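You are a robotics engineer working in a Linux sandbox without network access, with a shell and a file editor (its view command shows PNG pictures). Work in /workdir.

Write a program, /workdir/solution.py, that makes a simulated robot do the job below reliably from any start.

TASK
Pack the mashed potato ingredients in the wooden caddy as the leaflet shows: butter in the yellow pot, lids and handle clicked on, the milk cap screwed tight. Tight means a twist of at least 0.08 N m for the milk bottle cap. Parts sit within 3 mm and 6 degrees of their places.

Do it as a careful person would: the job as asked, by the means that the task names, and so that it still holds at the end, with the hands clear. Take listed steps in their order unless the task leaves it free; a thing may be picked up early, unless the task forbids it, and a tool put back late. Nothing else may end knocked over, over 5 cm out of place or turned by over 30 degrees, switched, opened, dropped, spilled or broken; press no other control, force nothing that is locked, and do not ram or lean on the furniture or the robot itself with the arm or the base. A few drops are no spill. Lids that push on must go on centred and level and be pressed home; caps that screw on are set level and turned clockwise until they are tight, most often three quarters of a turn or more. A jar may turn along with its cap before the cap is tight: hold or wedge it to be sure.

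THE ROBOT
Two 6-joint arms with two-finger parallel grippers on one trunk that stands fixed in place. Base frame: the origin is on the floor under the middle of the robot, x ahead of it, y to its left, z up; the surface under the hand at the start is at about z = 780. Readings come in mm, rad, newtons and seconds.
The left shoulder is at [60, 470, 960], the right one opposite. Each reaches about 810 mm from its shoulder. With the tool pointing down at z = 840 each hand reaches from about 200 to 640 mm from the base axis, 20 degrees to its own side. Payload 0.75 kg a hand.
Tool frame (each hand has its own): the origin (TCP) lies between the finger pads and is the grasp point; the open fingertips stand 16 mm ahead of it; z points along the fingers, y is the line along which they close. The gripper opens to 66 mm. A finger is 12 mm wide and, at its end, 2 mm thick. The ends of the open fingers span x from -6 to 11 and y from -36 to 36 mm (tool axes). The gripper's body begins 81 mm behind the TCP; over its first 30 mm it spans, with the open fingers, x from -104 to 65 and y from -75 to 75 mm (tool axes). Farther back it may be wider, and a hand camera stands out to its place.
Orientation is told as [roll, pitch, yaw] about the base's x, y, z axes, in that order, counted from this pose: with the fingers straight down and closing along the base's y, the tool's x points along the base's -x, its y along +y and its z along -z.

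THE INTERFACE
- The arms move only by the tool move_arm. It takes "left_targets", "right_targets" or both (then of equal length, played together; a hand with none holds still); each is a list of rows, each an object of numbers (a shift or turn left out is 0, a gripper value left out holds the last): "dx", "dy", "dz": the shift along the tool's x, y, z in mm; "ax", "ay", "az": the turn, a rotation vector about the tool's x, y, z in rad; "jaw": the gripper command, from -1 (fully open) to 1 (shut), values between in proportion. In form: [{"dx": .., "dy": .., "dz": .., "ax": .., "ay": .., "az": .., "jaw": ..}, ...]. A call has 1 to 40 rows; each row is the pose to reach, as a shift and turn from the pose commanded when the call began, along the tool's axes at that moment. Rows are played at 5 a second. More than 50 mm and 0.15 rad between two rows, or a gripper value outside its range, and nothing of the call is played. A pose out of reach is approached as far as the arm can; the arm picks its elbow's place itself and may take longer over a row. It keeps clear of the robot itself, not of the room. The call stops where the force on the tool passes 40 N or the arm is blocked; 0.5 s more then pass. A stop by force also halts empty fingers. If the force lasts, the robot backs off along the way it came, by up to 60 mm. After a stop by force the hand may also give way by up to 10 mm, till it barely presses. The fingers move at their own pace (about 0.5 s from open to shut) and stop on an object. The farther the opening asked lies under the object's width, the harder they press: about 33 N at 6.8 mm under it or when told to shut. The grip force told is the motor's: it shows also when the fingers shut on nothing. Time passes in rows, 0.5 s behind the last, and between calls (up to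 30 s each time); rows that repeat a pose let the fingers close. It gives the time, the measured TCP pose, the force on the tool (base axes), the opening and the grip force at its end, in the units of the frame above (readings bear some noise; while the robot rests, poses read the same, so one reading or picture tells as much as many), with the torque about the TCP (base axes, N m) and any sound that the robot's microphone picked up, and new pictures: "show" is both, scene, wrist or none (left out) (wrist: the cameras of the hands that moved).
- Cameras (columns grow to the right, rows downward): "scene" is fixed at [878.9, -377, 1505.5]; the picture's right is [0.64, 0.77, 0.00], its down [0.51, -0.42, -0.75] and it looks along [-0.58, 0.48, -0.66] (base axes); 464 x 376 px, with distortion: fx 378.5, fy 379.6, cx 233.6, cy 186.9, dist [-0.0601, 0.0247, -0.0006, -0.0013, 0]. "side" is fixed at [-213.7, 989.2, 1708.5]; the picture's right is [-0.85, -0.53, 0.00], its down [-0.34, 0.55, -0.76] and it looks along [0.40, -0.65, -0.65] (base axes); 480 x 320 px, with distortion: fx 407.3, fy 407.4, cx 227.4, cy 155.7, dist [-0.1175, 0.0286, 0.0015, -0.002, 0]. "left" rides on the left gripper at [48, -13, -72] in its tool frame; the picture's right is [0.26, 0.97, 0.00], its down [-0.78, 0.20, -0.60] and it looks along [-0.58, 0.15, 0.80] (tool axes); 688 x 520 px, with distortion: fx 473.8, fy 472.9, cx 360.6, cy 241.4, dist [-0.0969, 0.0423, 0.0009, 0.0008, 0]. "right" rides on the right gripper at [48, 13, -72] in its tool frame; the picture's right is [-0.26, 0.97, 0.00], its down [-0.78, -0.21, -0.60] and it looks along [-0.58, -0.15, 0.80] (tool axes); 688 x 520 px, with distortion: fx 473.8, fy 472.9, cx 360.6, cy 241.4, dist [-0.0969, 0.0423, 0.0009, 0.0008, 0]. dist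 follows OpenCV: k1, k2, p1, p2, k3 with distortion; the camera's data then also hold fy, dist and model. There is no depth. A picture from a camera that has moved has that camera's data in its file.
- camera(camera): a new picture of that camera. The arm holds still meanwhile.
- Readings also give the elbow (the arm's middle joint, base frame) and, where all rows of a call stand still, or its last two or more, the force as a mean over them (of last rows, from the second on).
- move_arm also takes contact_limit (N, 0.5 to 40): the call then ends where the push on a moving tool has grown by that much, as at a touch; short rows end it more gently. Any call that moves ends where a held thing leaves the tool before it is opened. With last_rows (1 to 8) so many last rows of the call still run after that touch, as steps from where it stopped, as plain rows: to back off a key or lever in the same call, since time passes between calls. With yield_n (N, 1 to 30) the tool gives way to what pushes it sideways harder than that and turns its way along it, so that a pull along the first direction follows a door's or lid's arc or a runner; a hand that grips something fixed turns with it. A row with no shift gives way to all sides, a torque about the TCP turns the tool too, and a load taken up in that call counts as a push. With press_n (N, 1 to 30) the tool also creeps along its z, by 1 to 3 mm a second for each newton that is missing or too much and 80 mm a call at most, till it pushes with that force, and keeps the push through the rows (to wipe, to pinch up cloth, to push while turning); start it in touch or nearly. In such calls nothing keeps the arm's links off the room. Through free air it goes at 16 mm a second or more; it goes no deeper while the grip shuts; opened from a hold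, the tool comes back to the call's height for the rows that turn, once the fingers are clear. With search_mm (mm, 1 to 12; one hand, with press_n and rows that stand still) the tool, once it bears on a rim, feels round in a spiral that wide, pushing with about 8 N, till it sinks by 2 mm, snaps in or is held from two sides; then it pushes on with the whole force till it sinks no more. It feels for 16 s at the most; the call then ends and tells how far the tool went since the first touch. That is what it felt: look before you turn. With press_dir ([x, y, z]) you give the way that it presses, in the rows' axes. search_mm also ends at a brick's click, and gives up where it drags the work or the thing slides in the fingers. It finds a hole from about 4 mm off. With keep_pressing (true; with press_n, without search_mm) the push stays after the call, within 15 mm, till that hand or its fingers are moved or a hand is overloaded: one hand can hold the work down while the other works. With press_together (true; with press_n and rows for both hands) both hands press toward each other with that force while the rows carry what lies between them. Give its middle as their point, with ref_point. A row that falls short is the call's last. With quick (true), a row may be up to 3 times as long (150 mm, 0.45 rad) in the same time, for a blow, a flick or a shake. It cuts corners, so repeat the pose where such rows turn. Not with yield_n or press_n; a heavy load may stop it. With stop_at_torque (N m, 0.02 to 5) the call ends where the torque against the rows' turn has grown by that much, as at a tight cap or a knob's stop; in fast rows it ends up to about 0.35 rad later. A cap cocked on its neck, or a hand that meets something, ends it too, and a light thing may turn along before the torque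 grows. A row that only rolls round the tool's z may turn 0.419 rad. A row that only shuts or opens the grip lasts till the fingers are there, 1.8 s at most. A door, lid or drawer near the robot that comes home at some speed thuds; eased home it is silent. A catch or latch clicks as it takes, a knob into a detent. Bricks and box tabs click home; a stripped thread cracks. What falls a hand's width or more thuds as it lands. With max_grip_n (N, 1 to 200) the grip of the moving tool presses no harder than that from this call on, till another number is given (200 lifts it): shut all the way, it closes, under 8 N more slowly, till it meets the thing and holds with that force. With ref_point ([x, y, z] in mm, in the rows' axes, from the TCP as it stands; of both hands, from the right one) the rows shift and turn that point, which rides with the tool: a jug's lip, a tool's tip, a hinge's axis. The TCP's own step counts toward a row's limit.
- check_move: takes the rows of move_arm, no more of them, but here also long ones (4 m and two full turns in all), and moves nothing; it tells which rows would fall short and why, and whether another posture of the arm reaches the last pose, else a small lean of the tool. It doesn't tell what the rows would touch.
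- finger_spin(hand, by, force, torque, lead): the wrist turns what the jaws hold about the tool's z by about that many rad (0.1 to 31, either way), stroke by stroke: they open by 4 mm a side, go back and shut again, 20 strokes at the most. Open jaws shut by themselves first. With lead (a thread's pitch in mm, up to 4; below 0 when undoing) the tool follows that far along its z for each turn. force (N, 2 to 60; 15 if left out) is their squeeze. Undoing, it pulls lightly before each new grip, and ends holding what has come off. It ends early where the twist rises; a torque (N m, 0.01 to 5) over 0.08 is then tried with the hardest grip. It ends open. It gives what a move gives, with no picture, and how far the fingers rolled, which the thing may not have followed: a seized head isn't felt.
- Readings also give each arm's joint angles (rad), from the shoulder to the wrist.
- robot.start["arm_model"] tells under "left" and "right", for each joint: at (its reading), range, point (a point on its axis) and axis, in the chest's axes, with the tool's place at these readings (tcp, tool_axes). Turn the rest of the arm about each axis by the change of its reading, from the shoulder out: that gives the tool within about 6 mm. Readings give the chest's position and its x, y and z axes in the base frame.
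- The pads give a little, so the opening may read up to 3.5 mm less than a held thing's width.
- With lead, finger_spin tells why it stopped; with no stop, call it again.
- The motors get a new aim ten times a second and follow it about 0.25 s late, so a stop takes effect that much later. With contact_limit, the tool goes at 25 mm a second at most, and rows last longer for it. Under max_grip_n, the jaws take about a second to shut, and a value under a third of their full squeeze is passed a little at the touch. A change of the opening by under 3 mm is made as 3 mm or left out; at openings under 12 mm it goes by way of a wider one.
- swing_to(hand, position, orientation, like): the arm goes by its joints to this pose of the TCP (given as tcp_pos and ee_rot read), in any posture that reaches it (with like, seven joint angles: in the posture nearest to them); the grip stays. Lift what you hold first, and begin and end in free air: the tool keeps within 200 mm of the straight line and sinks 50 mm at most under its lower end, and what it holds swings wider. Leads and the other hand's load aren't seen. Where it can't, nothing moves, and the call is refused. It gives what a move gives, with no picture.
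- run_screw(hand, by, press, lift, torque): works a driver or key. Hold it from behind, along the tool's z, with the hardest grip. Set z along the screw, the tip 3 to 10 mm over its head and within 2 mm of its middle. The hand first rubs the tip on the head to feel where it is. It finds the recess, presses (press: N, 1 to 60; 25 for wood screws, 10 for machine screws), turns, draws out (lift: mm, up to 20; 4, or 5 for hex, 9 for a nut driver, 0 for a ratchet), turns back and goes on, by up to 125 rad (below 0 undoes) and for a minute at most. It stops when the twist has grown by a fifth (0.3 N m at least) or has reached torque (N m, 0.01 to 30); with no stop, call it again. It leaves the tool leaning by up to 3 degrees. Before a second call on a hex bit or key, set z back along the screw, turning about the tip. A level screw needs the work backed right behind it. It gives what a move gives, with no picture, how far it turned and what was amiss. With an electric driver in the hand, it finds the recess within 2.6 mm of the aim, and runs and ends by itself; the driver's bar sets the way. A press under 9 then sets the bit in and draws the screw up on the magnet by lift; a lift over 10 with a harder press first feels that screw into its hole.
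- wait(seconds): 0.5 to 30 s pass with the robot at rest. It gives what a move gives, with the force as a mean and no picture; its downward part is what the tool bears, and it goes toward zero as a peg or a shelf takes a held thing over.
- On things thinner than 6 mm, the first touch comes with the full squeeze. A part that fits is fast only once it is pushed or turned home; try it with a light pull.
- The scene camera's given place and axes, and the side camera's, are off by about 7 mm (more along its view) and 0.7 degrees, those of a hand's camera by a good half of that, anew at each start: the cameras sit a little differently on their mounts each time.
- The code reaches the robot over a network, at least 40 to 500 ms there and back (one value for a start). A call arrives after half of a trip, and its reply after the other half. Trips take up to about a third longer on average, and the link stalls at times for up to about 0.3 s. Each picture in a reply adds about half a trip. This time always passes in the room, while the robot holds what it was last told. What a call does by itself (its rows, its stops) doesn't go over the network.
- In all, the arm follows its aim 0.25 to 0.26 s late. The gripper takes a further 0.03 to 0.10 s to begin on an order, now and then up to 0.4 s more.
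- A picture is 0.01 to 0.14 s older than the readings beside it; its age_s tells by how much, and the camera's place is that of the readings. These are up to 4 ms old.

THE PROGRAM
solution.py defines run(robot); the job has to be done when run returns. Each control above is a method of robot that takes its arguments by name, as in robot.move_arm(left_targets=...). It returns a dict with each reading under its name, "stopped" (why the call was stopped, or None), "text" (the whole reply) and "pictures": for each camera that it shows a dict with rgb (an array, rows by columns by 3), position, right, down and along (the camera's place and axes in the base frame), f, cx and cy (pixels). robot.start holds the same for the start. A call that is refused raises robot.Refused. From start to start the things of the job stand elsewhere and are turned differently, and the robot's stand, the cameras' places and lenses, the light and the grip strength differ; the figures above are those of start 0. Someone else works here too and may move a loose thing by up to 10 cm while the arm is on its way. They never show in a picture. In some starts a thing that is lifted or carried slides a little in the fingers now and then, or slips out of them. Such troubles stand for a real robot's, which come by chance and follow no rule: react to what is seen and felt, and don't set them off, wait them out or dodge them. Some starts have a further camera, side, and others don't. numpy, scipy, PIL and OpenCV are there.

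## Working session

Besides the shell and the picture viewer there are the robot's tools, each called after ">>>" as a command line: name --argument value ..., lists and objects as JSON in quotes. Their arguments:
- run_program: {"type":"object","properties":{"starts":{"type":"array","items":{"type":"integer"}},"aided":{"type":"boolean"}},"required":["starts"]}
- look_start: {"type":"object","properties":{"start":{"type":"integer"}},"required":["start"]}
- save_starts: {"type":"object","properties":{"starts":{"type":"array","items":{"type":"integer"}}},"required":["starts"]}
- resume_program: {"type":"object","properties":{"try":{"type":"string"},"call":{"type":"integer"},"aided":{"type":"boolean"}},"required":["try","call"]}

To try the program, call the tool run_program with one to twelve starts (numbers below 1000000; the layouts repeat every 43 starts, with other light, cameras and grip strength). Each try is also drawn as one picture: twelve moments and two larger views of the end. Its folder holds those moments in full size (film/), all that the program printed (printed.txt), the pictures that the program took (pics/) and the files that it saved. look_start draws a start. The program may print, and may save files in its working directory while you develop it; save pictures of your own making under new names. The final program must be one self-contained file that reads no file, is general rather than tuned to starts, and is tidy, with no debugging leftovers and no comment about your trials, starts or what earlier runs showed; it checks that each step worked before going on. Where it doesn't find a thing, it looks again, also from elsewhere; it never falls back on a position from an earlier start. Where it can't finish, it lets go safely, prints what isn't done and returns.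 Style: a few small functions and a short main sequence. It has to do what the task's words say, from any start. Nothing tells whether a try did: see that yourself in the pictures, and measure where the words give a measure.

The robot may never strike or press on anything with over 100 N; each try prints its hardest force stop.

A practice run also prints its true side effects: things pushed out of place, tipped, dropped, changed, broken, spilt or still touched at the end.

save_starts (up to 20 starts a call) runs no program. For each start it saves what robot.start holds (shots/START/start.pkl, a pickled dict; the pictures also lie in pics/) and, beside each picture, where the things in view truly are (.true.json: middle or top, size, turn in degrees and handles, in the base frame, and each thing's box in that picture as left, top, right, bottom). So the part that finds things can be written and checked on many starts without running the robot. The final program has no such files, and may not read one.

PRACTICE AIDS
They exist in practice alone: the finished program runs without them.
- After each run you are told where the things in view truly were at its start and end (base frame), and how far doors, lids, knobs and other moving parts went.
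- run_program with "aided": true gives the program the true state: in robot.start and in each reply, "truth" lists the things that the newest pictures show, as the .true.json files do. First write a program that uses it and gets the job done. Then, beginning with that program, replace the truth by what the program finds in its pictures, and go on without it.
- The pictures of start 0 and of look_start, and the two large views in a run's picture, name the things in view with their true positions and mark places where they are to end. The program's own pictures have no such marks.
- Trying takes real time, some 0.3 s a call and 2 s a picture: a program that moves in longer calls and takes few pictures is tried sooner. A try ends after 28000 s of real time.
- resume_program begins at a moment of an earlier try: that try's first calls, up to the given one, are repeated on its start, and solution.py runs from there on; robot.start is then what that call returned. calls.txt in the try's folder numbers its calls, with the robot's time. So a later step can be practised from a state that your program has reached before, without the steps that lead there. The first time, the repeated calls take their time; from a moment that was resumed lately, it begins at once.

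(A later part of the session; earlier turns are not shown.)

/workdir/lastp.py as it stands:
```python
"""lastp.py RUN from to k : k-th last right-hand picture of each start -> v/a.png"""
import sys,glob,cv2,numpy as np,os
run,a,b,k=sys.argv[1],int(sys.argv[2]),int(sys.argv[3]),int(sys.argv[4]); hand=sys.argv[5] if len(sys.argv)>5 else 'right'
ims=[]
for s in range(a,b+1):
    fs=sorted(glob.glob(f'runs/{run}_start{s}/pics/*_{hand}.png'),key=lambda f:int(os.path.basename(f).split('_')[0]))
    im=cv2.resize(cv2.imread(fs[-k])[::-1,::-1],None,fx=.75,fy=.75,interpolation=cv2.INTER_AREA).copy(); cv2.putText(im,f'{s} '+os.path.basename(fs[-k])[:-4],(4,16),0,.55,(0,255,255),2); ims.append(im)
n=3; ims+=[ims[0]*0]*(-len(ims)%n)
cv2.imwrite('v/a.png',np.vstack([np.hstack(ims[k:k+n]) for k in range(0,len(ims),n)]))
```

View /workdir/v/a.png

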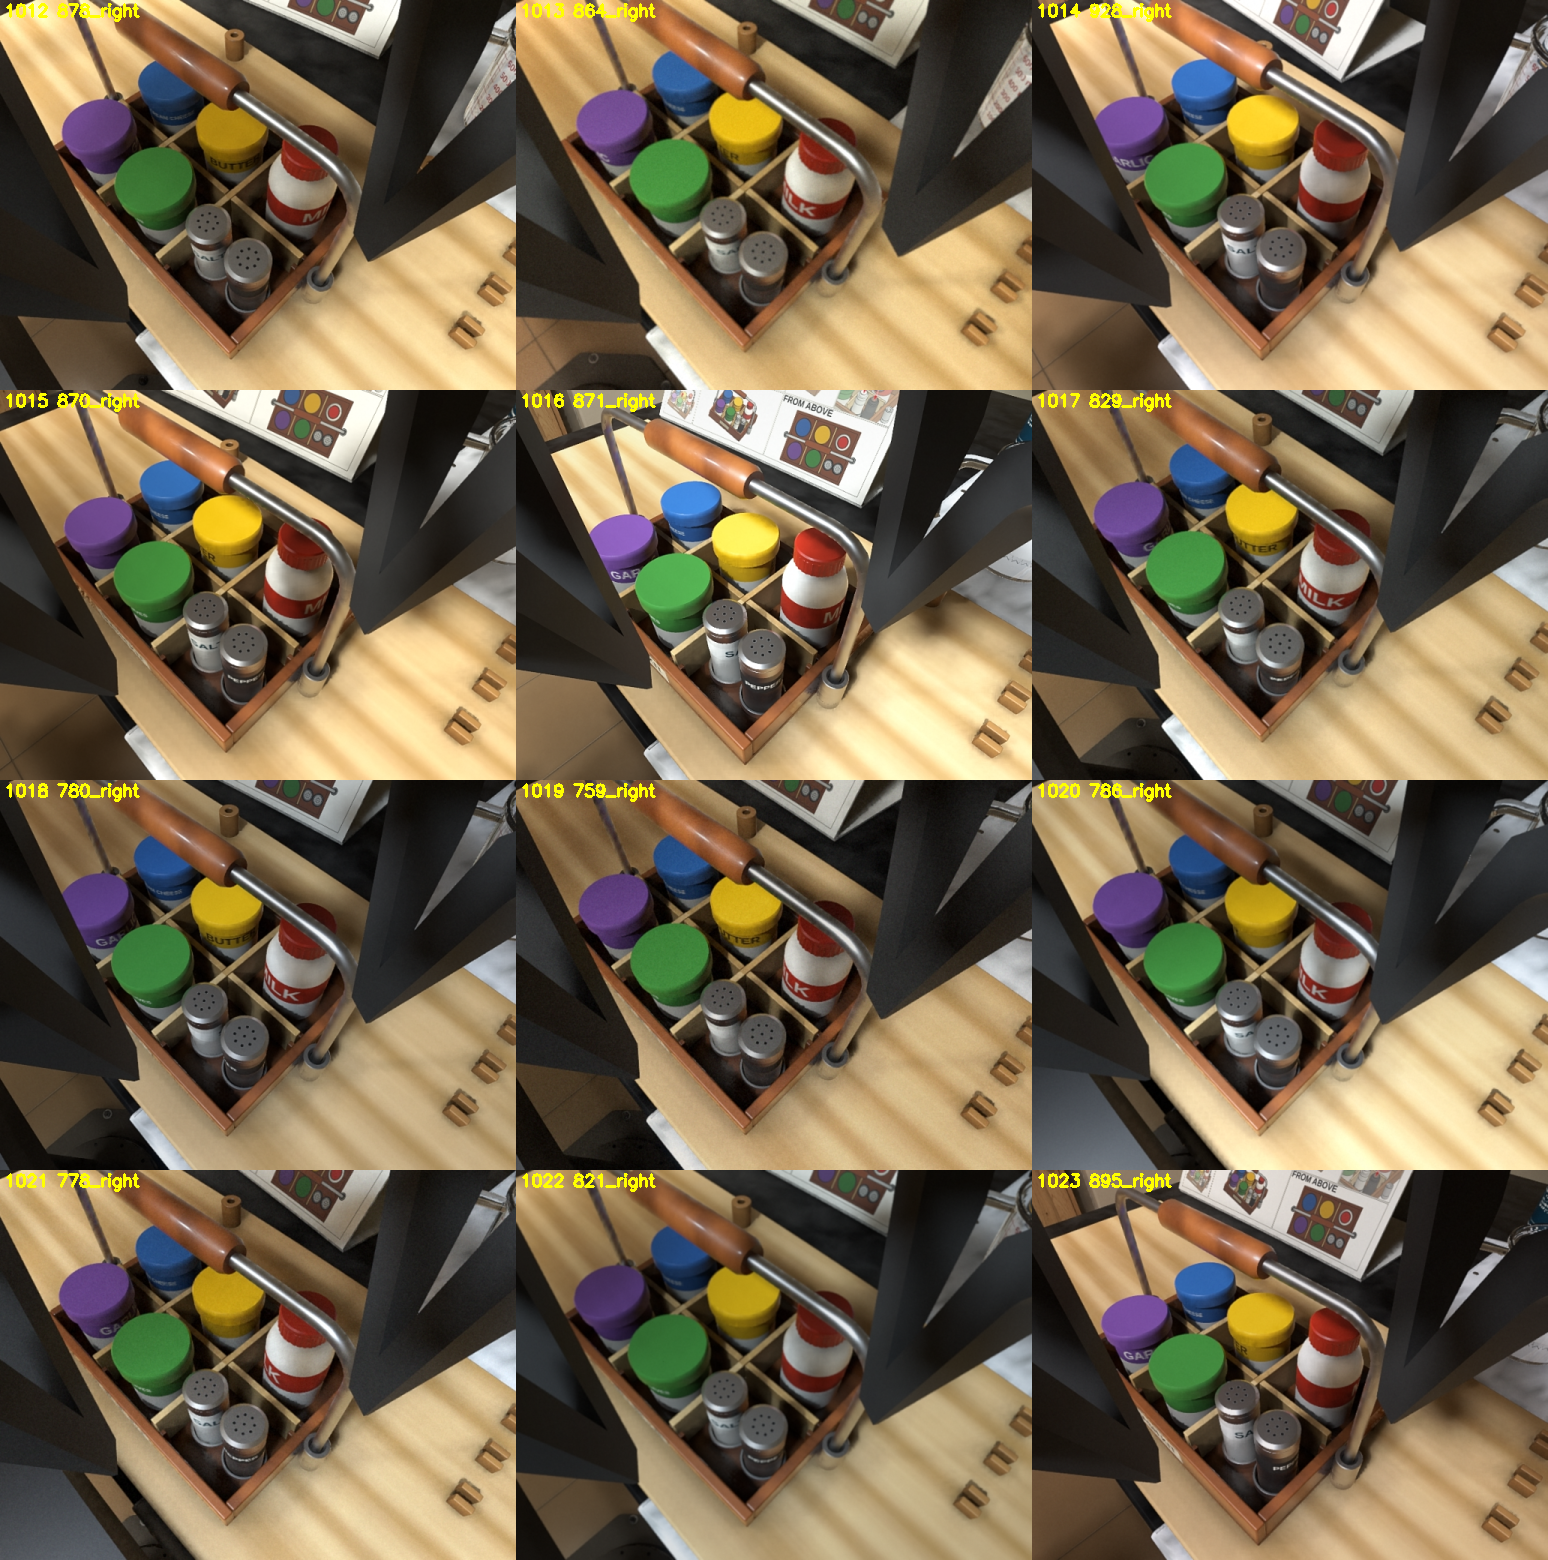

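```bash
cd /workdir && python3 lastp.py 063 1012 1023 1 left && cp v/a.png v/left_end.png; for s in 1014 1018 1022; do echo == $s; cat runs/063_start$s/printed.txt; grep -v "move_arm$" runs/063_start$s/calls.txt | grep -v "check_move$\|camera$" | head -30; done
```

```text
== 1014
Trying again: the left hand was stopped: stopped in row 5 (left hand): the held thing left the tool; the commanded pose is now the measured one
Trying again: the right hand was stopped: stopped in row 5 (right hand): the held thing left the tool; the commanded pose is now the measured one
The caddy is packed.
== 1018
Trying again: the left hand was stopped: stopped in row 7 (left hand): the held thing left the tool; the commanded pose is now the measured one
The caddy is packed.
== 1022
Trying again: the long divider does not go in
Trying again: the milk cap is not where it was, or out of reach
The caddy is packed.
```

View /workdir/v/left_end.png

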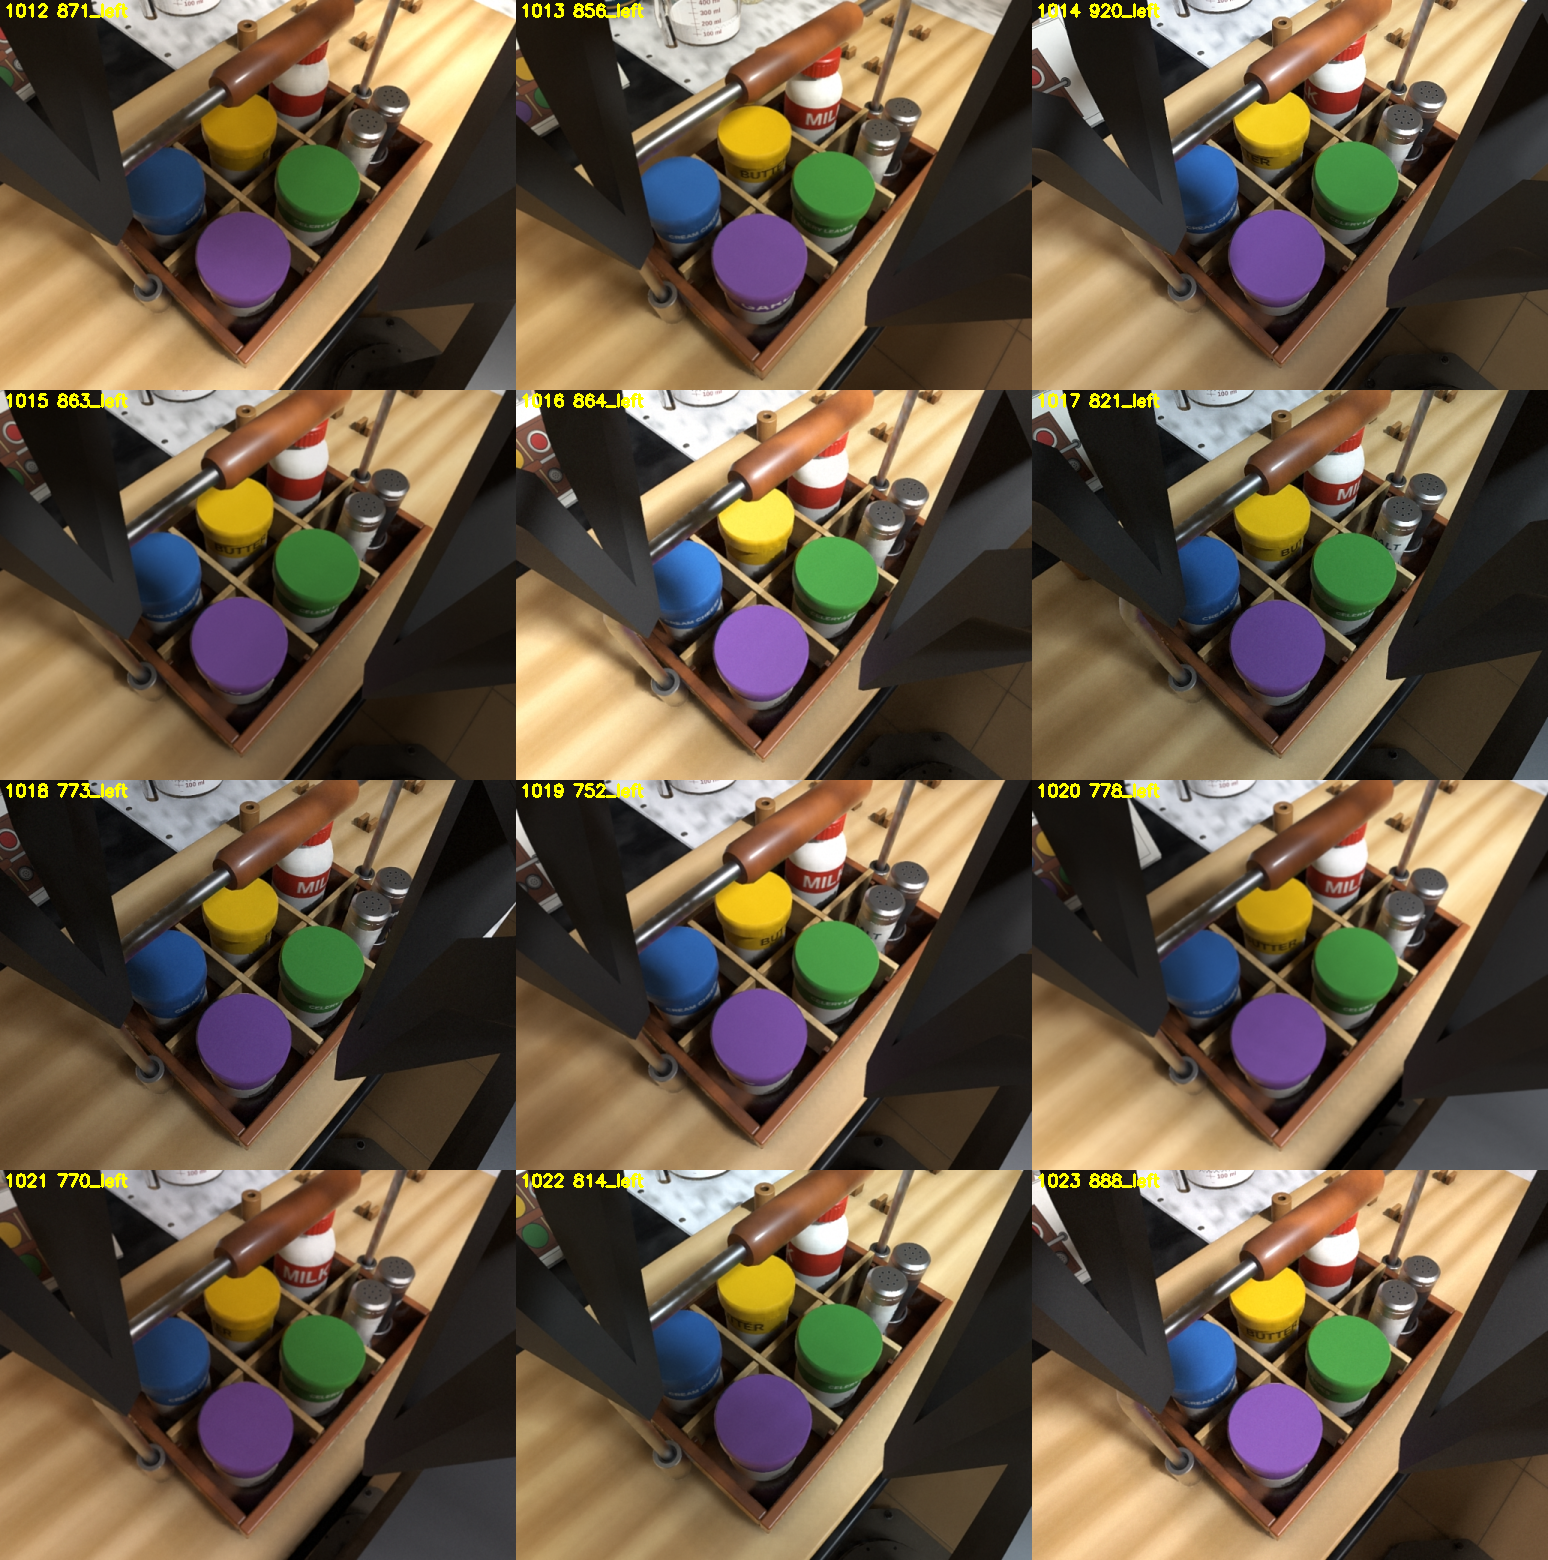

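```bash
cd /workdir && md5sum solution.py final_063.py runs/063_start1012/solution.py; ls start0 start0/pics; grep -n -i "cube\|butter" src/*.py
```

```text
ffecd066920c721a1e5fce05861b50c2  solution.py
ffecd066920c721a1e5fce05861b50c2  final_063.py
ffecd066920c721a1e5fce05861b50c2  runs/063_start1012/solution.py
start0:
pics

start0/pics:
000_left.json
000_left.png
000_right.json
000_right.png
000_scene.json
000_scene.png
000_side.json
000_side.png
src/b_model.py:139:class Cube(Round):
src/b_model.py:140:    """The butter: sought like a round part, fitted and gripped by its faces."""
src/b_model.py:146:        super().__init__(name, "cube", "butter", 1, (0, 0, 16), seat, squeeze=4)
src/b_model.py:225:    "cube": ([(14, 0), (14, 25)], [(14, 0), (14, 25)], [(13, 5, 13, 20, None), (9, 25, 3, 25, None)], 25),
src/b_model.py:255:    parts = [*dividers, *pots.values(), Cube("butter", pots["yellow"]), *lids, bottle,
src/c_view.py:10:    "dark": ((-0.1, 0.25, -1.1), (0.1, 0.14, 0.4)), "butter": ((-0.1, -0.13, 0.3), (0.055, 0.13, 0.3)),
src/c_view.py:12:    "shaded butter": ((-0.05, -0.18, -0.5), (0.1, 0.14, 1)),
src/e_find.py:182:    spins = np.arange(0, 1.5, 0.26) if isinstance(part, Cube) else [0]
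src/g_survey.py:8:EASIEST_FIRST = ["lid", "pot", "cube", "bottle", "cap", "shaker", "top"]
src/h_grip.py:38:    bodies = bench.obstacles(part, part.seat if part.kind == "cube" else None)
src/i_carry.py:78:            square = np.cross(grasp[:3, :3] @ grip[:3, 1], Y) * isinstance(part, (Divider, Cube))
src/j_fit.py:143:def fit_butter(bench, arm, part):
src/j_fit.py:205:FITS = {"divider": fit_divider, "pot": fit_pot, "cube": fit_butter, "lid": fit_lid, "bottle": fit_pot, "cap": fit_cap,
src/k_pack.py:53:def buttered(view, pot):
src/k_pack.py:54:    """Whether butter shows in the pot's mouth."""
src/k_pack.py:57:    return view.sample(view.likeness("shaded butter"), apply(inverse(view.pose), points)).sum() > 2 + 0.2 * len(points)
src/k_pack.py:61:    """How far a packed part is seen to stand from its place; the butter only has to be in its pot."""
src/k_pack.py:63:        if part.kind == "cube":
src/k_pack.py:64:            print('    buttered', buttered(view, part.seat)); truth(bench, part); truth(bench, part.seat)  # dev
src/k_pack.py:65:            if spot(bench, part.seat, view) and buttered(view, part.seat):
src/k_pack.py:107:    if part.kind == "cube" and np.linalg.norm((here - part.goal)[:2, 3]) < 30:
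```

View /workdir/start0/pics/000_scene.png

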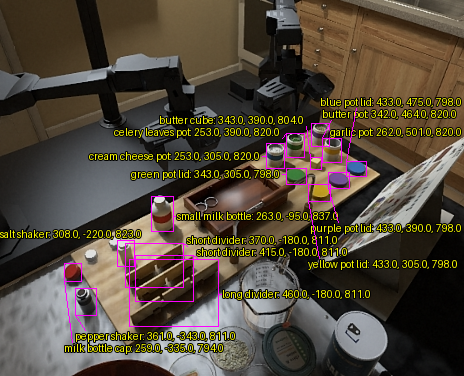

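```bash
cd /workdir && cat src/j_fit.py && sed -n 45,80p src/k_pack.py
```

```text
# ---------------------------------------------------------------- fitting parts

SHARES = np.linspace(0, 1, 36)[1:, None]
SWAY = (0.4 + 0.6 * SHARES) * np.sin(7 * np.pi * SHARES)
SPIRAL = SHARES * np.c_[np.cos(8 * np.pi * SHARES), np.sin(8 * np.pi * SHARES)]


def askew(part, along, first_across, first_height, second_across, second_height):
    """A long part's pose in its goal's frame, from a shift along it and the places of its two ends."""
    ends = np.array([[along, first_across, first_height], [along, second_across, second_height]])
    _, yaw, pitch = (ends[0] - ends[1]) / (2 * part.half)
    return pose(ends.mean(0), turn([0, -pitch, yaw]))


def divider_move(part, first_end, second_end):
    """Start, end and wander of a divider's next rub, by its ends' heights: the crossing, each end in turn, then down."""
    now = (0, 0, first_end, 0, second_end)
    if not part.slots[0] and first_end + second_end > 68:
        return (0, 0, 41, 0, 41), (0, 0, 29, 0, 29), SWAY * (2, 5, 0, 5, 0)
    if first_end > 21:
        return np.minimum(now, (-2.5, 0, 27, 0, 32)), (2.5, 0, 17, 0, 28), SWAY * (0, 7, 0, 0, 0)
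    if second_end > 21:
        return (2.5, 0, 18, 0, min(second_end + 2, 29)), (4, 0, 16, 0, 13), SWAY * (0, 2, 0, 8, 0)
    return now, (0, 0, -5, 0, -5), SWAY * (0, 2, 0, 2, 0)


def handle_move(part, first_end, second_end):
    """The same for the handle: one leg after the other, then down."""
    now = (0, 0, first_end, 0, second_end)
    if first_end > 19:
        return (-1, 0, 26, 0, 34), (-1, 0, 14, 0, 27), 4 * SPIRAL @ np.eye(2, 5)
    if second_end > 19:
        return now, (0, 0, 12, 0, 11), SWAY * (0, 0, 0, 8, 0)
    return now, (0, 0, 0, 0, 0), SWAY * (0, 1, 0, 1, 0)


def observe(bench, eye, part, headings):
    """Views of a long part above its place, taken by the free hand's camera along these headings."""
    sights = apply(part.goal, corners(np.linspace(-part.half, part.half, 6), [0], np.linspace(28, part.height + 25, 4)))
    for heading in headings:
        aim(bench, eye, sights.mean(0) - 25 * Z, 230 + part.height, heading, 0.8, sights, firmness=2.5)
        yield look(eye)


def ends_of(arm, part):
    """The goal of a held long part and its ends' misses; the first end is the lower one, or the one nearer the arm."""
    tip = lambda T: apply(T, part.half * X)
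    held = min(spins(arm.tool @ arm.grasp, np.pi), key=lambda T: 30 * tip(T)[2] + np.linalg.norm(tip(T) - arm.base[:3, 3]))
    arm.grasp = inverse(arm.tool) @ held
    goal = max(spins(part.goal, np.pi), key=lambda T: T[:3, 0] @ held[:3, 0])
    ends = corners((part.half, -part.half), [0], [16])
    return goal, apply(inverse(goal) @ held, ends) - ends


def put_back(bench, arm):
    """Draws the caddy back, by the part that sits in it, to where it stood at first."""
    drift = levelled(bench.caddy.pose, 0)
    if strides(np.eye(4), drift, 7, 0.05) > 1:
        arm.reach(inverse(drift) @ arm.tool, 2)
        move_caddy(bench, np.eye(4))
        watch(bench, arm, [look(arm.other)])


def slot_in(bench, arm, part, move, slack):
    """Works a long part into its place, while the other hand watches its ends; lifts it where it sticks."""
    upward, lowest, stuck, headings = arm.grasp[:3, 2], np.inf, 0, np.array([0.3, 1.3])
    for attempt in range(24):
        headings = headings[::-1]
        if not watch(bench, arm, list(observe(bench, arm.other, part, headings))):
            headings = np.array([0.3, 1.3]) + 0.5 * np.cos(2 * attempt)
            continue
        goal, ends = ends_of(arm, part)
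        heights, astray = ends[:, 2], ((np.abs(ends[:, :2]).max(1) > 6) & (ends[:, 2] < 18)).any()
        stuck, lowest = (stuck + 1) * (heights.sum() > lowest - 3), min(lowest, heights.sum())
        print('   ends', np.round(ends[0], 1), np.round(ends[1], 1))  # dev
        if heights.max() < slack + 1.5 * stuck and not astray:
            return
        if angle_between(upward, arm.grasp[:3, 2]) > 0.3:
            break
        if stuck > 2 or astray:
            arm.reach(shifted(arm.tool, (part.depth + 6 - heights.min()) * Z), 3)
            lowest = np.inf
        else:
            rub(arm, lambda *numbers: goal @ askew(part, *numbers), *move(part, *heights))
    raise Trouble(f"the {part.name} does not go in")


def fit_divider(bench, arm, part):
    slot_in(bench, arm, part, divider_move, 3)
    put_back(bench, arm)


def fingertip_pose(arm, point):
    """A pose near the tool's with both fingertips on a point at one height; the flank of a finger would get caught."""
    def cost(T):
        return 10 * max(abs(T[2, 1]), 0.1) + strides(arm.tool, T, np.inf, 1) - 50 * min(arm.room(arm.angles(T)), 0)

    return min((pose(point, T[:3, :3]) @ pose(-TIP) for T in spins(arm.tool, np.pi / 24)), key=cost)


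def push_home(bench, arm, part):
    """Presses the held part till it snaps: in the grip, then, harder than the grip can hold, with the fingertips."""
    with suppress(Trouble):
        arm.press([force for force in (8, 14, 19, 23, 27, 31) if force * np.sqrt(1 - arm.tool[2, 1] ** 2) < 20])
    if "snap" in arm.heard:
        return
    release(arm)
    if isinstance(part, Round) and track(bench, view := look(arm)):
        spot(bench, part, view)
    tips = fingertip_pose(arm, [*apply(part.pose, part.height * Z)[:2], part.goal[2, 3] + part.height + 2])
    above = shifted(tips, 18 * Z)
    travel(bench, arm, arm.angles(above))
    arm.trim(above, 1.5)
    arm.set_jaws(5)
    with suppress(Trouble):
        arm.reach(tips, 2)
        arm.press((20, 26, 31, 36, 42))
    arm.reach(shifted(tips, 25 * Z))
    arm.set_jaws(OPEN)
    if "snap" not in arm.heard:
        raise Trouble(f"the {part.name} does not snap home")


def fit_handle(bench, arm, part):
    slot_in(bench, arm, part, handle_move, 7)
    park(bench, arm.other)
    push_home(bench, arm, part)


def fit_lid(bench, arm, part):
    goal = sight(bench, arm)
    bring(arm, goal, 11, 0.8)
    bring(arm, goal, 0, step=2.5)
    push_home(bench, arm, part)


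def fit_pot(bench, arm, part):
    bring(arm, sight(bench, arm), part.depth + 8, 2.5)


def fit_butter(bench, arm, part):
    goal = sight(bench, arm)
    fingers = apply(inverse(arm.grasp), finger_shape(part.width + part.opening).dots(2))
    lowest = part.seat.height - part.place[2, 3] - fingers[np.hypot(*fingers[:, :2].T) > 18.5, 2].min()
    bring(arm, goal, part.depth + 8, 1)
    bring(arm, goal, min(lowest, 25), 1.5, 2.5)


def settle(bench, arm, rest):
    """Rubs the held part into its ring or over its neck, till it rests at that height above its goal."""
    for radius in (1.5, 3, 2, 4, 3):
        goal = shifted(sight(bench, arm), rest * Z)
        if (arm.tool @ arm.grasp - goal)[2, 3] > 35:
            bring(arm, goal, arm.held.depth + 8, 1.5)
        bring(arm, goal, 14, 1)
        rub(arm, lambda *by: shifted(goal, by), (0, 0, 11), (0, 0, 3), radius * SPIRAL @ np.eye(2, 3))
        bring(arm, goal, -1)
        if (arm.tool @ arm.grasp - goal)[2, 3] < 5:
            return goal
        bring(arm, goal, 22)
    raise Trouble(f"the {arm.held.name} does not settle")


def fit_shaker(bench, arm, part):
    fit_pot(bench, arm, part)
    bring(arm, facing(arm, part.goal), 17)
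    settle(bench, arm, 0)


def sweep(bench, arm, place):
    """The postures before and after a place, clockwise, through which the hand can turn what it holds there."""
    bodies = bench.obstacles(arm.held.seat) + arm.other.bodies
    free = lambda q: arm.room(q) > -0.03 and clearance(arm.dots(q), bodies) > 5
    posture = lambda spin: arm.angles(place @ pose(axes=turn(spin * Z)) @ inverse(arm.grasp))
    back, on = (list(takewhile(free, map(posture, side * np.arange(0.05, 1.3, 0.1)))) for side in (1, -1))
    return back[::-1], on


def fit_cap(bench, arm, part):
    """Turns the cap on in strokes, with the bottle pressed down and wedged in a corner, till the twist stays high."""
    if not part.seated(arm.tool @ arm.grasp):
        goal = settle(bench, arm, 3)
        arm.bear([arm.joints] + sweep(bench, arm, goal)[1], -6 * Z)
    corner = facing(arm, part.seat.goal @ shifted(part.place, (-10, 10, 1)))
    bring(arm, corner, 1)
    stroke, turns, twists, push = sum(sweep(bench, arm, corner), []), 0, [], 13
    while turns < 2.2 or np.mean(twists[-3:]) < 0.135:
        if turns > 4.5 or len(stroke) < 5:
            raise Trouble("the cap does not get tight")
        arm.set_jaws(part.width + 10)
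        arm.play([q for q in stroke[::-1] if q[5] < arm.joints[5]] + stroke[:1])
        arm.trim(arm.true(stroke[0]), 1.5)
        arm.set_jaws(0)
        if not fills(arm, part):
            raise Trouble("the cap has come off")
        wedge = np.clip(3 * turns - 2, 2.5, 7)
        load, twist = arm.bear(stroke, (-wedge, wedge, -push))
        push = np.clip(push + (16 - load) / 2, 13, 25)
        turns, twists = turns + 0.1 * len(stroke) / (2 * np.pi), twists + [twist]
        print('    stroke', len(stroke), 'turns %.2f twist %.2f load %.0f next %.0f' % (turns, twist, load, push), arm.gap, arm.heard)  # dev


FITS = {"divider": fit_divider, "pot": fit_pot, "cube": fit_butter, "lid": fit_lid, "bottle": fit_pot, "cap": fit_cap,
        "shaker": fit_shaker, "top": fit_lid, "handle": fit_handle}
    for side, heading in product((part.side, -part.side), (0.8, 0)):
        arm = bench.arms[side < 0]
        with suppress(Trouble):
            park(bench, arm.other)
            aim(bench, arm, top.mean(0), 210, heading, 1.2, top, bench.things(part, part.seat))
        yield look(arm)


def buttered(view, pot):
    """Whether butter shows in the pot's mouth."""
    points = apply(pot.pose, corners(range(-10, 11, 4), range(-10, 11, 4), [41]))
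    points = points[view.sees(points, [(POT_WALL, pot.pose)])]
    return view.sample(view.likeness("shaded butter"), apply(inverse(view.pose), points)).sum() > 2 + 0.2 * len(points)


def offset(bench, part):
    """How far a packed part is seen to stand from its place; the butter only has to be in its pot."""
    for view in filter(partial(track, bench), close_views(bench, part)):
        if part.kind == "cube":
            print('    buttered', buttered(view, part.seat)); truth(bench, part); truth(bench, part.seat)  # dev
            if spot(bench, part.seat, view) and buttered(view, part.seat):
                return 0
        elif spot(bench, part, view):
            if part.seat is not bench.caddy:
                part.seat.pose = part.pose @ inverse(part.place)
            print('    off', part.name, fmt((part.pose - part.home)[:3, 3])); truth(bench, part)  # dev
            return np.linalg.norm((part.pose - part.home)[:2, 3])
    part.lose(part.pose)
    raise Trouble(f"the {part.name} is not seen in its place")


def look_over(bench, arm):
    """Sees with a free hand where the caddy stands."""
    with suppress(Trouble):
        track(bench, *survey(bench, arm, [(bench.caddy.pose[:2, 3] * [1, arm.side], 340, 0.7)]))
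```

```bash
cd /workdir && cat src/b_model.py
```

```text
# ---------------------------------------------------------------- the kit and the gripper

BOARD_X, BOARD_Y, TABLE = (-115.2, 175.2), (-420, 420), -12
WALL_TOP, FLOOR, SOCKET_Y, POST_X = 32.8, 6, 125.4, 145
DIVIDER_XS, DIVIDER_Y = (142.5, 97.5, 52.5), -280
OPEN, PAD, TIP = 66.0, np.array([3.6, 0, 10]), np.array([3.6, 0, 16])


def caddy_shape():
    outer, inner = ((-79.2, 79.2), (-116.3, 116.3)), ((-71.3, 71.3), (-108.4, 108.4))
    shape = Shape(lines=frame(*outer, WALL_TOP, 5) + frame(*inner, WALL_TOP, 6) + frame(*outer, 0.4, 7))
    shape.lines += [line(c, c + WALL_TOP * Z, 5) for c in corners(*outer, [0])]
    shape.lines += [circle(15.9, 15, 20, pose([-36.5, y, 0])) for y in (-57, -91.3)]
    shape += block(*outer, (0, FLOOR))
    for side in (1, -1):
        shape += block((side * inner[0][1], side * outer[0][1]), outer[1], (0, WALL_TOP))
        shape += block(outer[0], (side * inner[1][1], side * outer[1][1]), (0, WALL_TOP))
        shape += turned([(9.6, 0), (9.6, 33.2)], [(9.6, 33.2)], pose([0, side * SOCKET_Y, 0]))
    return shape


def board_shape():
    shape = block(BOARD_X, BOARD_Y, (TABLE, -1.9)) + Shape(lines=frame(BOARD_X, BOARD_Y, -1.9, 8))
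    for side in (1, -1):
        shape += turned([(10.9, 0), (10.9, 27)], [(10.9, 27), (10.9, 0.3)], pose([POST_X, side * SOCKET_Y, 0]))
    return shape


def room_shape():
    """What else the hands must keep clear of: the tops, the dividers' holders and the things behind the board."""
    shape = block(BOARD_X, BOARD_Y, (TABLE, 0)) + block((-900, 900), (-900, 900), (-200, TABLE))
    for x, y in product(DIVIDER_XS, (-55, 55)):
        shape += block((x - 10, x + 10), (DIVIDER_Y + y - 8, DIVIDER_Y + y + 8), (0, 13))
    shape += prism([(190, TABLE), (350, 250), (500, 250), (500, TABLE)], (10, 450))
    return shape + block((235, 600), (-430, 10), (TABLE, 150)) + block((205, 600), (-750, -425), (TABLE, 120))


@lru_cache(maxsize=None)
def finger_shape(gap):
    """Both fingers in the tool's frame."""
    blade = [[8.5, 0, 15.9], [-1.2, 0, 15.9], [8.5, 2.2, 15.9], [-1.2, 2.2, 15.9], [-23.4, 6.1, -45],
             [17, 19.4, -25], [17, 4, -25], [-30, 8, -64], [21, 35, -64], [-30, 35, -64]]
    knuckle = [[x, y, z] for y in (4, 24) for x, z in ((16, -33), (22, -40), (25, -50), (24, -80), (-30, -80))]
    shape = Shape()
    for side in (1, -1):
        own = [(np.array(points) + gap / 2 * Y) * [1, side, 1] for points in (blade, knuckle)]
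        outline = [line(own[0][a], own[0][b], 2) for a, b in ((1, 4), (2, 5), (0, 1))]
        shape += Shape([Solid(points) for points in own], outline)
    return shape


@lru_cache(maxsize=None)
def finger_dots(gap):
    return finger_shape(gap).dots(6)


PALM = (block((-35, 35), (-80, 80), (-116, -77)) + block((42, 74), (-28, 28), (-96, -61))
        + prism([(-119, -116), (-106, -88), (-35, -106), (-35, -140), (-66, -148)], (-29, 29))
        + block((-40, 40), (-40, 40), (-225, -116)))
FOREARM = block((-45, 45), (-45, 45), (-330, 0))
PALM_DOTS, FOREARM_DOTS = PALM.dots(13), FOREARM.dots(30)
CADDY, BOARD, ROOM = caddy_shape(), board_shape(), room_shape()
SCENE = CADDY + BOARD
POT_WALL = sum((block((21.6, 25), (-6.7, 6.7), (0, 55.8)).moved(T) for T in spins(np.eye(4), np.pi / 6)), Shape())


class Part:
    """A loose thing. Its frame has the origin in the middle of its foot; pose is None while it is not found."""

    squeeze, seat, spin_steps, depth, opening = 200, None, (np.pi / 12, np.pi / 12), 38, 7
    leniency = 0  # how much fainter than usual it may show, as white does on marble
    leans = [(0, np.eye(4))]  # how the closing fingers may turn it, with a cost for each
    play, swings = np.zeros((6, 6)), ()  # how it may roll in the fingers, and the angles by which a knock may swing it
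    slides = [True] * 6  # along and round which of the tool's axes it may slide far in the fingers
    strays = [pose(by) for by in corners((-12, 0, 12), (-12, 0, 12), [0])]  # where to look if it is not quite in its place

    def __init__(self, name, kind, shape, side, place, hold):
        self.name, self.kind, self.shape, self.side, self.place = name, kind, shape, side, place
        self.hold, self.width = hold
        self.pose, self.last, self.packed, self.missed, self.failed_grips = None, None, False, [], []
        self.dots, self.closes = shape.dots(6), kind in ("lid", "cap", "top")
        self.height = self.dots[:, 2].max()

    @property
    def goal(self):
        return self.seat.pose @ self.place

    @property
    def home(self):
        """Where it belongs once all that is under it stands in its place."""
        return self.seat.home @ self.place if self.seat else self.pose

    @property
    def body(self):
        return self.shape, self.pose

    def rest_doubt(self, T, sideways):
        """How far the resting part's pose may lie from a guess."""
        if T[2, 2] > 0.995:
            return spread(sideways, sideways, 0.6, 0.006, 0.006, 0.3)
        return spread(sideways, sideways, sideways, 0.1, 0.1, 0.01)

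    def credit(self, view, T):
        """How far, from 0 to 1, edges that put the part at T are to be believed."""
        return 1

    def seated(self, T):
        """Whether the part at T would rest on or in its seat."""
        miss = (T - self.goal)[:3, 3]
        return np.hypot(*miss[:2]) < 20 and miss[2] < 8

    def lose(self, place):
        """Notes that the part is no longer at the place where it was last known to be."""
        self.pose, self.last, self.packed = None, place, False

    def grips(self):
        """Pairs of a cost and a pose of the tool in the part's frame."""
        return [(0, grip_pose(self.hold * Z, 0, tilt)) for tilt in TILTS]


class Round(Part):
    """A turned part; paint gives colours by stretches of its profile, as (radius, height, radius, height, colour)."""

    def __init__(self, name, kind, colour, side, place, seat=None, squeeze=200):
        profile, rims, paint, hold = ROUND_KINDS[kind]
        self.depth = {"lid": 10, "cap": 12, "top": 8, "shaker": 58}.get(kind, 38)
        super().__init__(name, kind, turned(profile, rims), side, pose(place), (hold, 2 * profile[0][0]))
        self.profile, self.rims, self.colour, self.seat, self.squeeze = profile, rims, colour, seat, squeeze
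        self.paint = [(*stretch[:4], stretch[4] or colour) for stretch in paint]
        self.swings = (0.3, -0.3, 0.6, -0.6, 0.9, -0.9, 1.2, -1.2) * int(self.height > 40)

    def lose(self, place):
        super().lose(place)
        self.missed.append(place)


class Cube(Round):
    """The butter: sought like a round part, fitted and gripped by its faces."""

    spin_steps, opening = (np.pi / 2, np.pi / 12), 3
    leans = [(3 * abs(spin), pose(axes=turn(spin * Z))) for spin in (0, 0.2, -0.2, 0.4, -0.4)]

    def __init__(self, name, seat):
        super().__init__(name, "cube", "butter", 1, (0, 0, 16), seat, squeeze=4)
        self.shape, self.width = box((-12.2, 12.2), (-12.2, 12.2), (0.3, 24.7)), 25


class Divider(Part):
    """A slotted plate that runs along its own x; it starts in its holder."""

    spin_steps, slides = (np.pi, np.pi), [True, False] * 3
    leans = [(16 * abs(lean), pose(8 * Z, turn(lean * X)) @ pose(-8 * Z))
             for lean in (0, -0.06, -0.11, -0.15, -0.19, 0.06, 0.11, 0.15, 0.19)]
    strays = [pose([x, y, 0], turn(yaw * Z)) for x, y, yaw in corners((-7, 7), (-12, 0, 12), (-0.1, 0, 0.1))]

    def __init__(self, name, half, slots, start_x, place):
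        ends = [-half] + [slot + side * 3.25 for slot in slots for side in (-1, 1)] + [half]
        bridge, shape = (0.2, 19) if slots[0] else (19, 37.8), Shape()
        for k, xs in enumerate(zip(ends, ends[1:])):
            shape += box(xs, (-2.5, 2.5), bridge if k % 2 else (0.2, 37.8), 4)
        super().__init__(name, "divider", shape, -1, place, (29, 5))
        self.half, self.slots, self.depth = half, slots, 26 if slots[0] else 38
        self.pose = pose([start_x, DIVIDER_Y, 0], turn(np.pi / 2 * Z))

    def rest_doubt(self, T, sideways):
        if T[2, 2] > 0.995:
            return spread(sideways, sideways, 1, 0.01, 0.005, 0.02)
        return spread(sideways, sideways, sideways, 0.08, 0.02, 0.02)

    def credit(self, view, T):
        points = apply(T, corners(np.linspace(8 - self.half, self.half - 8, 14), [0], (22, 32)))
        wood = view.sample(view.likeness("wood"), apply(inverse(view.pose), points[view.sees(points, [])]))
        return (wood.sum() > 0.3 * len(wood)) * 0.85 ** sum(abs((inverse(T) @ place)[1, 3]) < 4 for place in self.missed)

    def grips(self):
        spots = [x for x in range(-80, 81, 10) if abs(x) < self.half - 15 and min(abs(x - np.array(self.slots))) > 12]
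        return [((x / 60) ** 2, grip_pose([x, 0, self.hold], 0, tilt)) for x in spots for tilt in TILTS]


class Plank(Divider):
    """A divider that has fallen over and is taken by its edges."""

    leans = Part.leans

    def __init__(self, divider):
        vars(self).update(vars(divider), kind="plank", width=divider.height, hold=divider.height)

    def grips(self):
        spots = [side * x for side in (1, -1) for x in range(self.half - 7, 30, -10) if abs(x - max(self.slots)) > 12]
        return [(3 * abs(roll) + back / 5 - abs(x) / self.half + 1,
                 grip_pose([x, 0, self.height / 2], side * np.pi / 2 + roll, tilt) @ pose(-back * Z))
                for x, side, roll, tilt, back in product(spots, (1, -1), TILTS[9:20], TILTS[8:21:3], (1, 4, 6))]


class Handle(Part):
    """The bow of steel tube; it runs along its own x and starts in its posts."""

    spin_steps, play = (np.pi, np.pi), in_outer_frame(pose(140 * Z), spread(0, 0, 0, 0.03, 0, 0))
    strays = [pose(axes=turn(lean * X)) for lean in (-0.06, 0.06)]

    def __init__(self):
        bend = [(SOCKET_Y - 22 + 22 * np.cos(angle), 0, 118 + 22 * np.sin(angle)) for angle in np.linspace(0, np.pi / 2, 4)]
        bow = np.array([(SOCKET_Y, 0, 2), *bend, (50, 0, 140)])
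        shape = rod((-47, 0, 140), (47, 0, 140), 9.4, True)
        for side, (a, b) in product((1, -1), zip(bow, bow[1:])):
            shape += rod(a * [side, 1, 1], b * [side, 1, 1], 3.8, False)
        across = turn(np.pi / 2 * Z)
        super().__init__("handle", "handle", shape, -1, pose([0, 0, 8], across), (140, 19.4))
        self.pose, self.depth, self.half = pose([POST_X, 0, 0], across), 23, SOCKET_Y

    def rest_doubt(self, T, sideways):
        return spread(sideways, sideways / 2, 1, 0.03, 0.01, 0.01)

    def grips(self):
        return [(0, grip_pose(self.hold * Z, roll, tilt) @ pose(5 * Z)) for tilt in TILTS[::2] for roll in TILTS[::2]]


TILTS = np.radians(np.arange(-70, 71, 5))
ROUND_KINDS = {
    "pot": ([(25, 0), (25, 54), (23.5, 55.8)], [(24.8, 0.5), (25, 28.1), (25, 44.6), (25.1, 54.1), (21.6, 55.8)],
            [(25, 3, 25, 25, "white"), (25, 31, 25, 42, None), (25, 33, 25, 40, None), (25, 47, 25, 53, "white")], 44),
    "lid": ([(28.2, 0), (28.2, 11.9)], [(28.2, 0.6), (28.15, 11.9)], [(28, 3, 28, 9, None), (24, 12, 8, 12, None)], 8),
    "cube": ([(14, 0), (14, 25)], [(14, 0), (14, 25)], [(13, 5, 13, 20, None), (9, 25, 3, 25, None)], 25),
    "bottle": ([(24.2, 0), (24.2, 60), (21.6, 67.5), (19, 72), (12.8, 76), (12.8, 91)],
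               [(24.2, 2.1), (24.2, 32.7), (24.2, 55.4), (12.7, 91)],
               [(24, 6, 24, 28, "white"), (24, 36, 24, 52, None), (23, 62, 16, 74, "white"), (9, 91, 3, 91, "white")], 50),
    "cap": ([(17.4, 0), (17.4, 13.7)], [(17, 0), (17.4, 13.7)], [(17, 3, 17, 11, None), (14, 14, 4, 14, None)], 9),
    "shaker": ([(14, 0), (14, 56.3), (11.6, 56.3), (11.6, 61), (9.8, 63.2)], [(14, 1.1), (14, 56.3), (9.7, 63.2)],
               [(14, 5, 14, 25, None), (14, 30, 14, 52, None), (8, 63, 3, 63, None)], 45),
    "top": ([(14.3, 0), (14.3, 11), (12.2, 13.2)], [(14.3, 0.5), (14.3, 11), (11.8, 13.2)], [(11, 13, 4, 13, None)], 8),
}


def grip_pose(point, roll, tilt):
    """The tool's pose with its pads on a point, closing along y; a tilt above zero lowers the camera's side."""
    return pose(point, turn(roll * X) @ turn(-tilt * Y) @ DOWN) @ pose(-PAD)


def kit():
    """The caddy, then the parts in the order of the leaflet."""
    caddy = Part("caddy", "caddy", CADDY, 0, None, (0, 0))
    caddy.pose, caddy.packed = np.eye(4), True
    dividers = [Divider("long divider", 108, [-37, 37], DIVIDER_XS[0], pose([0, 0, FLOOR], turn(np.pi / 2 * Z))),
                Divider("left short divider", 71, [0], DIVIDER_XS[2], pose([0, 37, FLOOR])),
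                Divider("right short divider", 71, [0], DIVIDER_XS[1], pose([0, -37, FLOOR]))]
    cells = {"yellow": (37, 0), "green": (-37, 0), "blue": (37, 74), "purple": (-37, 74)}
    pots = {colour: Round(colour + " pot", "pot", colour, 1, (*cell, FLOOR), squeeze=13) for colour, cell in cells.items()}
    lids = [Round(colour + " lid", "lid", colour, 1, (0, 0, 48), pot) for colour, pot in pots.items()]
    bottle = Round("milk bottle", "bottle", "red", -1, (37, -74, FLOOR), squeeze=13)
    shakers = [Round("salt", "shaker", "white", -1, (-36.7, -57, FLOOR)),
               Round("pepper", "shaker", "dark", -1, (-36.7, -91.2, FLOOR))]
    tops = [Round(shaker.name + " top", "top", "steel", -1, (0, 0, 56.3), shaker) for shaker in shakers]
    parts = [*dividers, *pots.values(), Cube("butter", pots["yellow"]), *lids, bottle,
             Round("milk cap", "cap", "red", -1, (0, 0, 80), bottle), *shakers, *tops, Handle()]
    for part in parts:
        part.seat = part.seat or caddy
    return [caddy, *parts]
```

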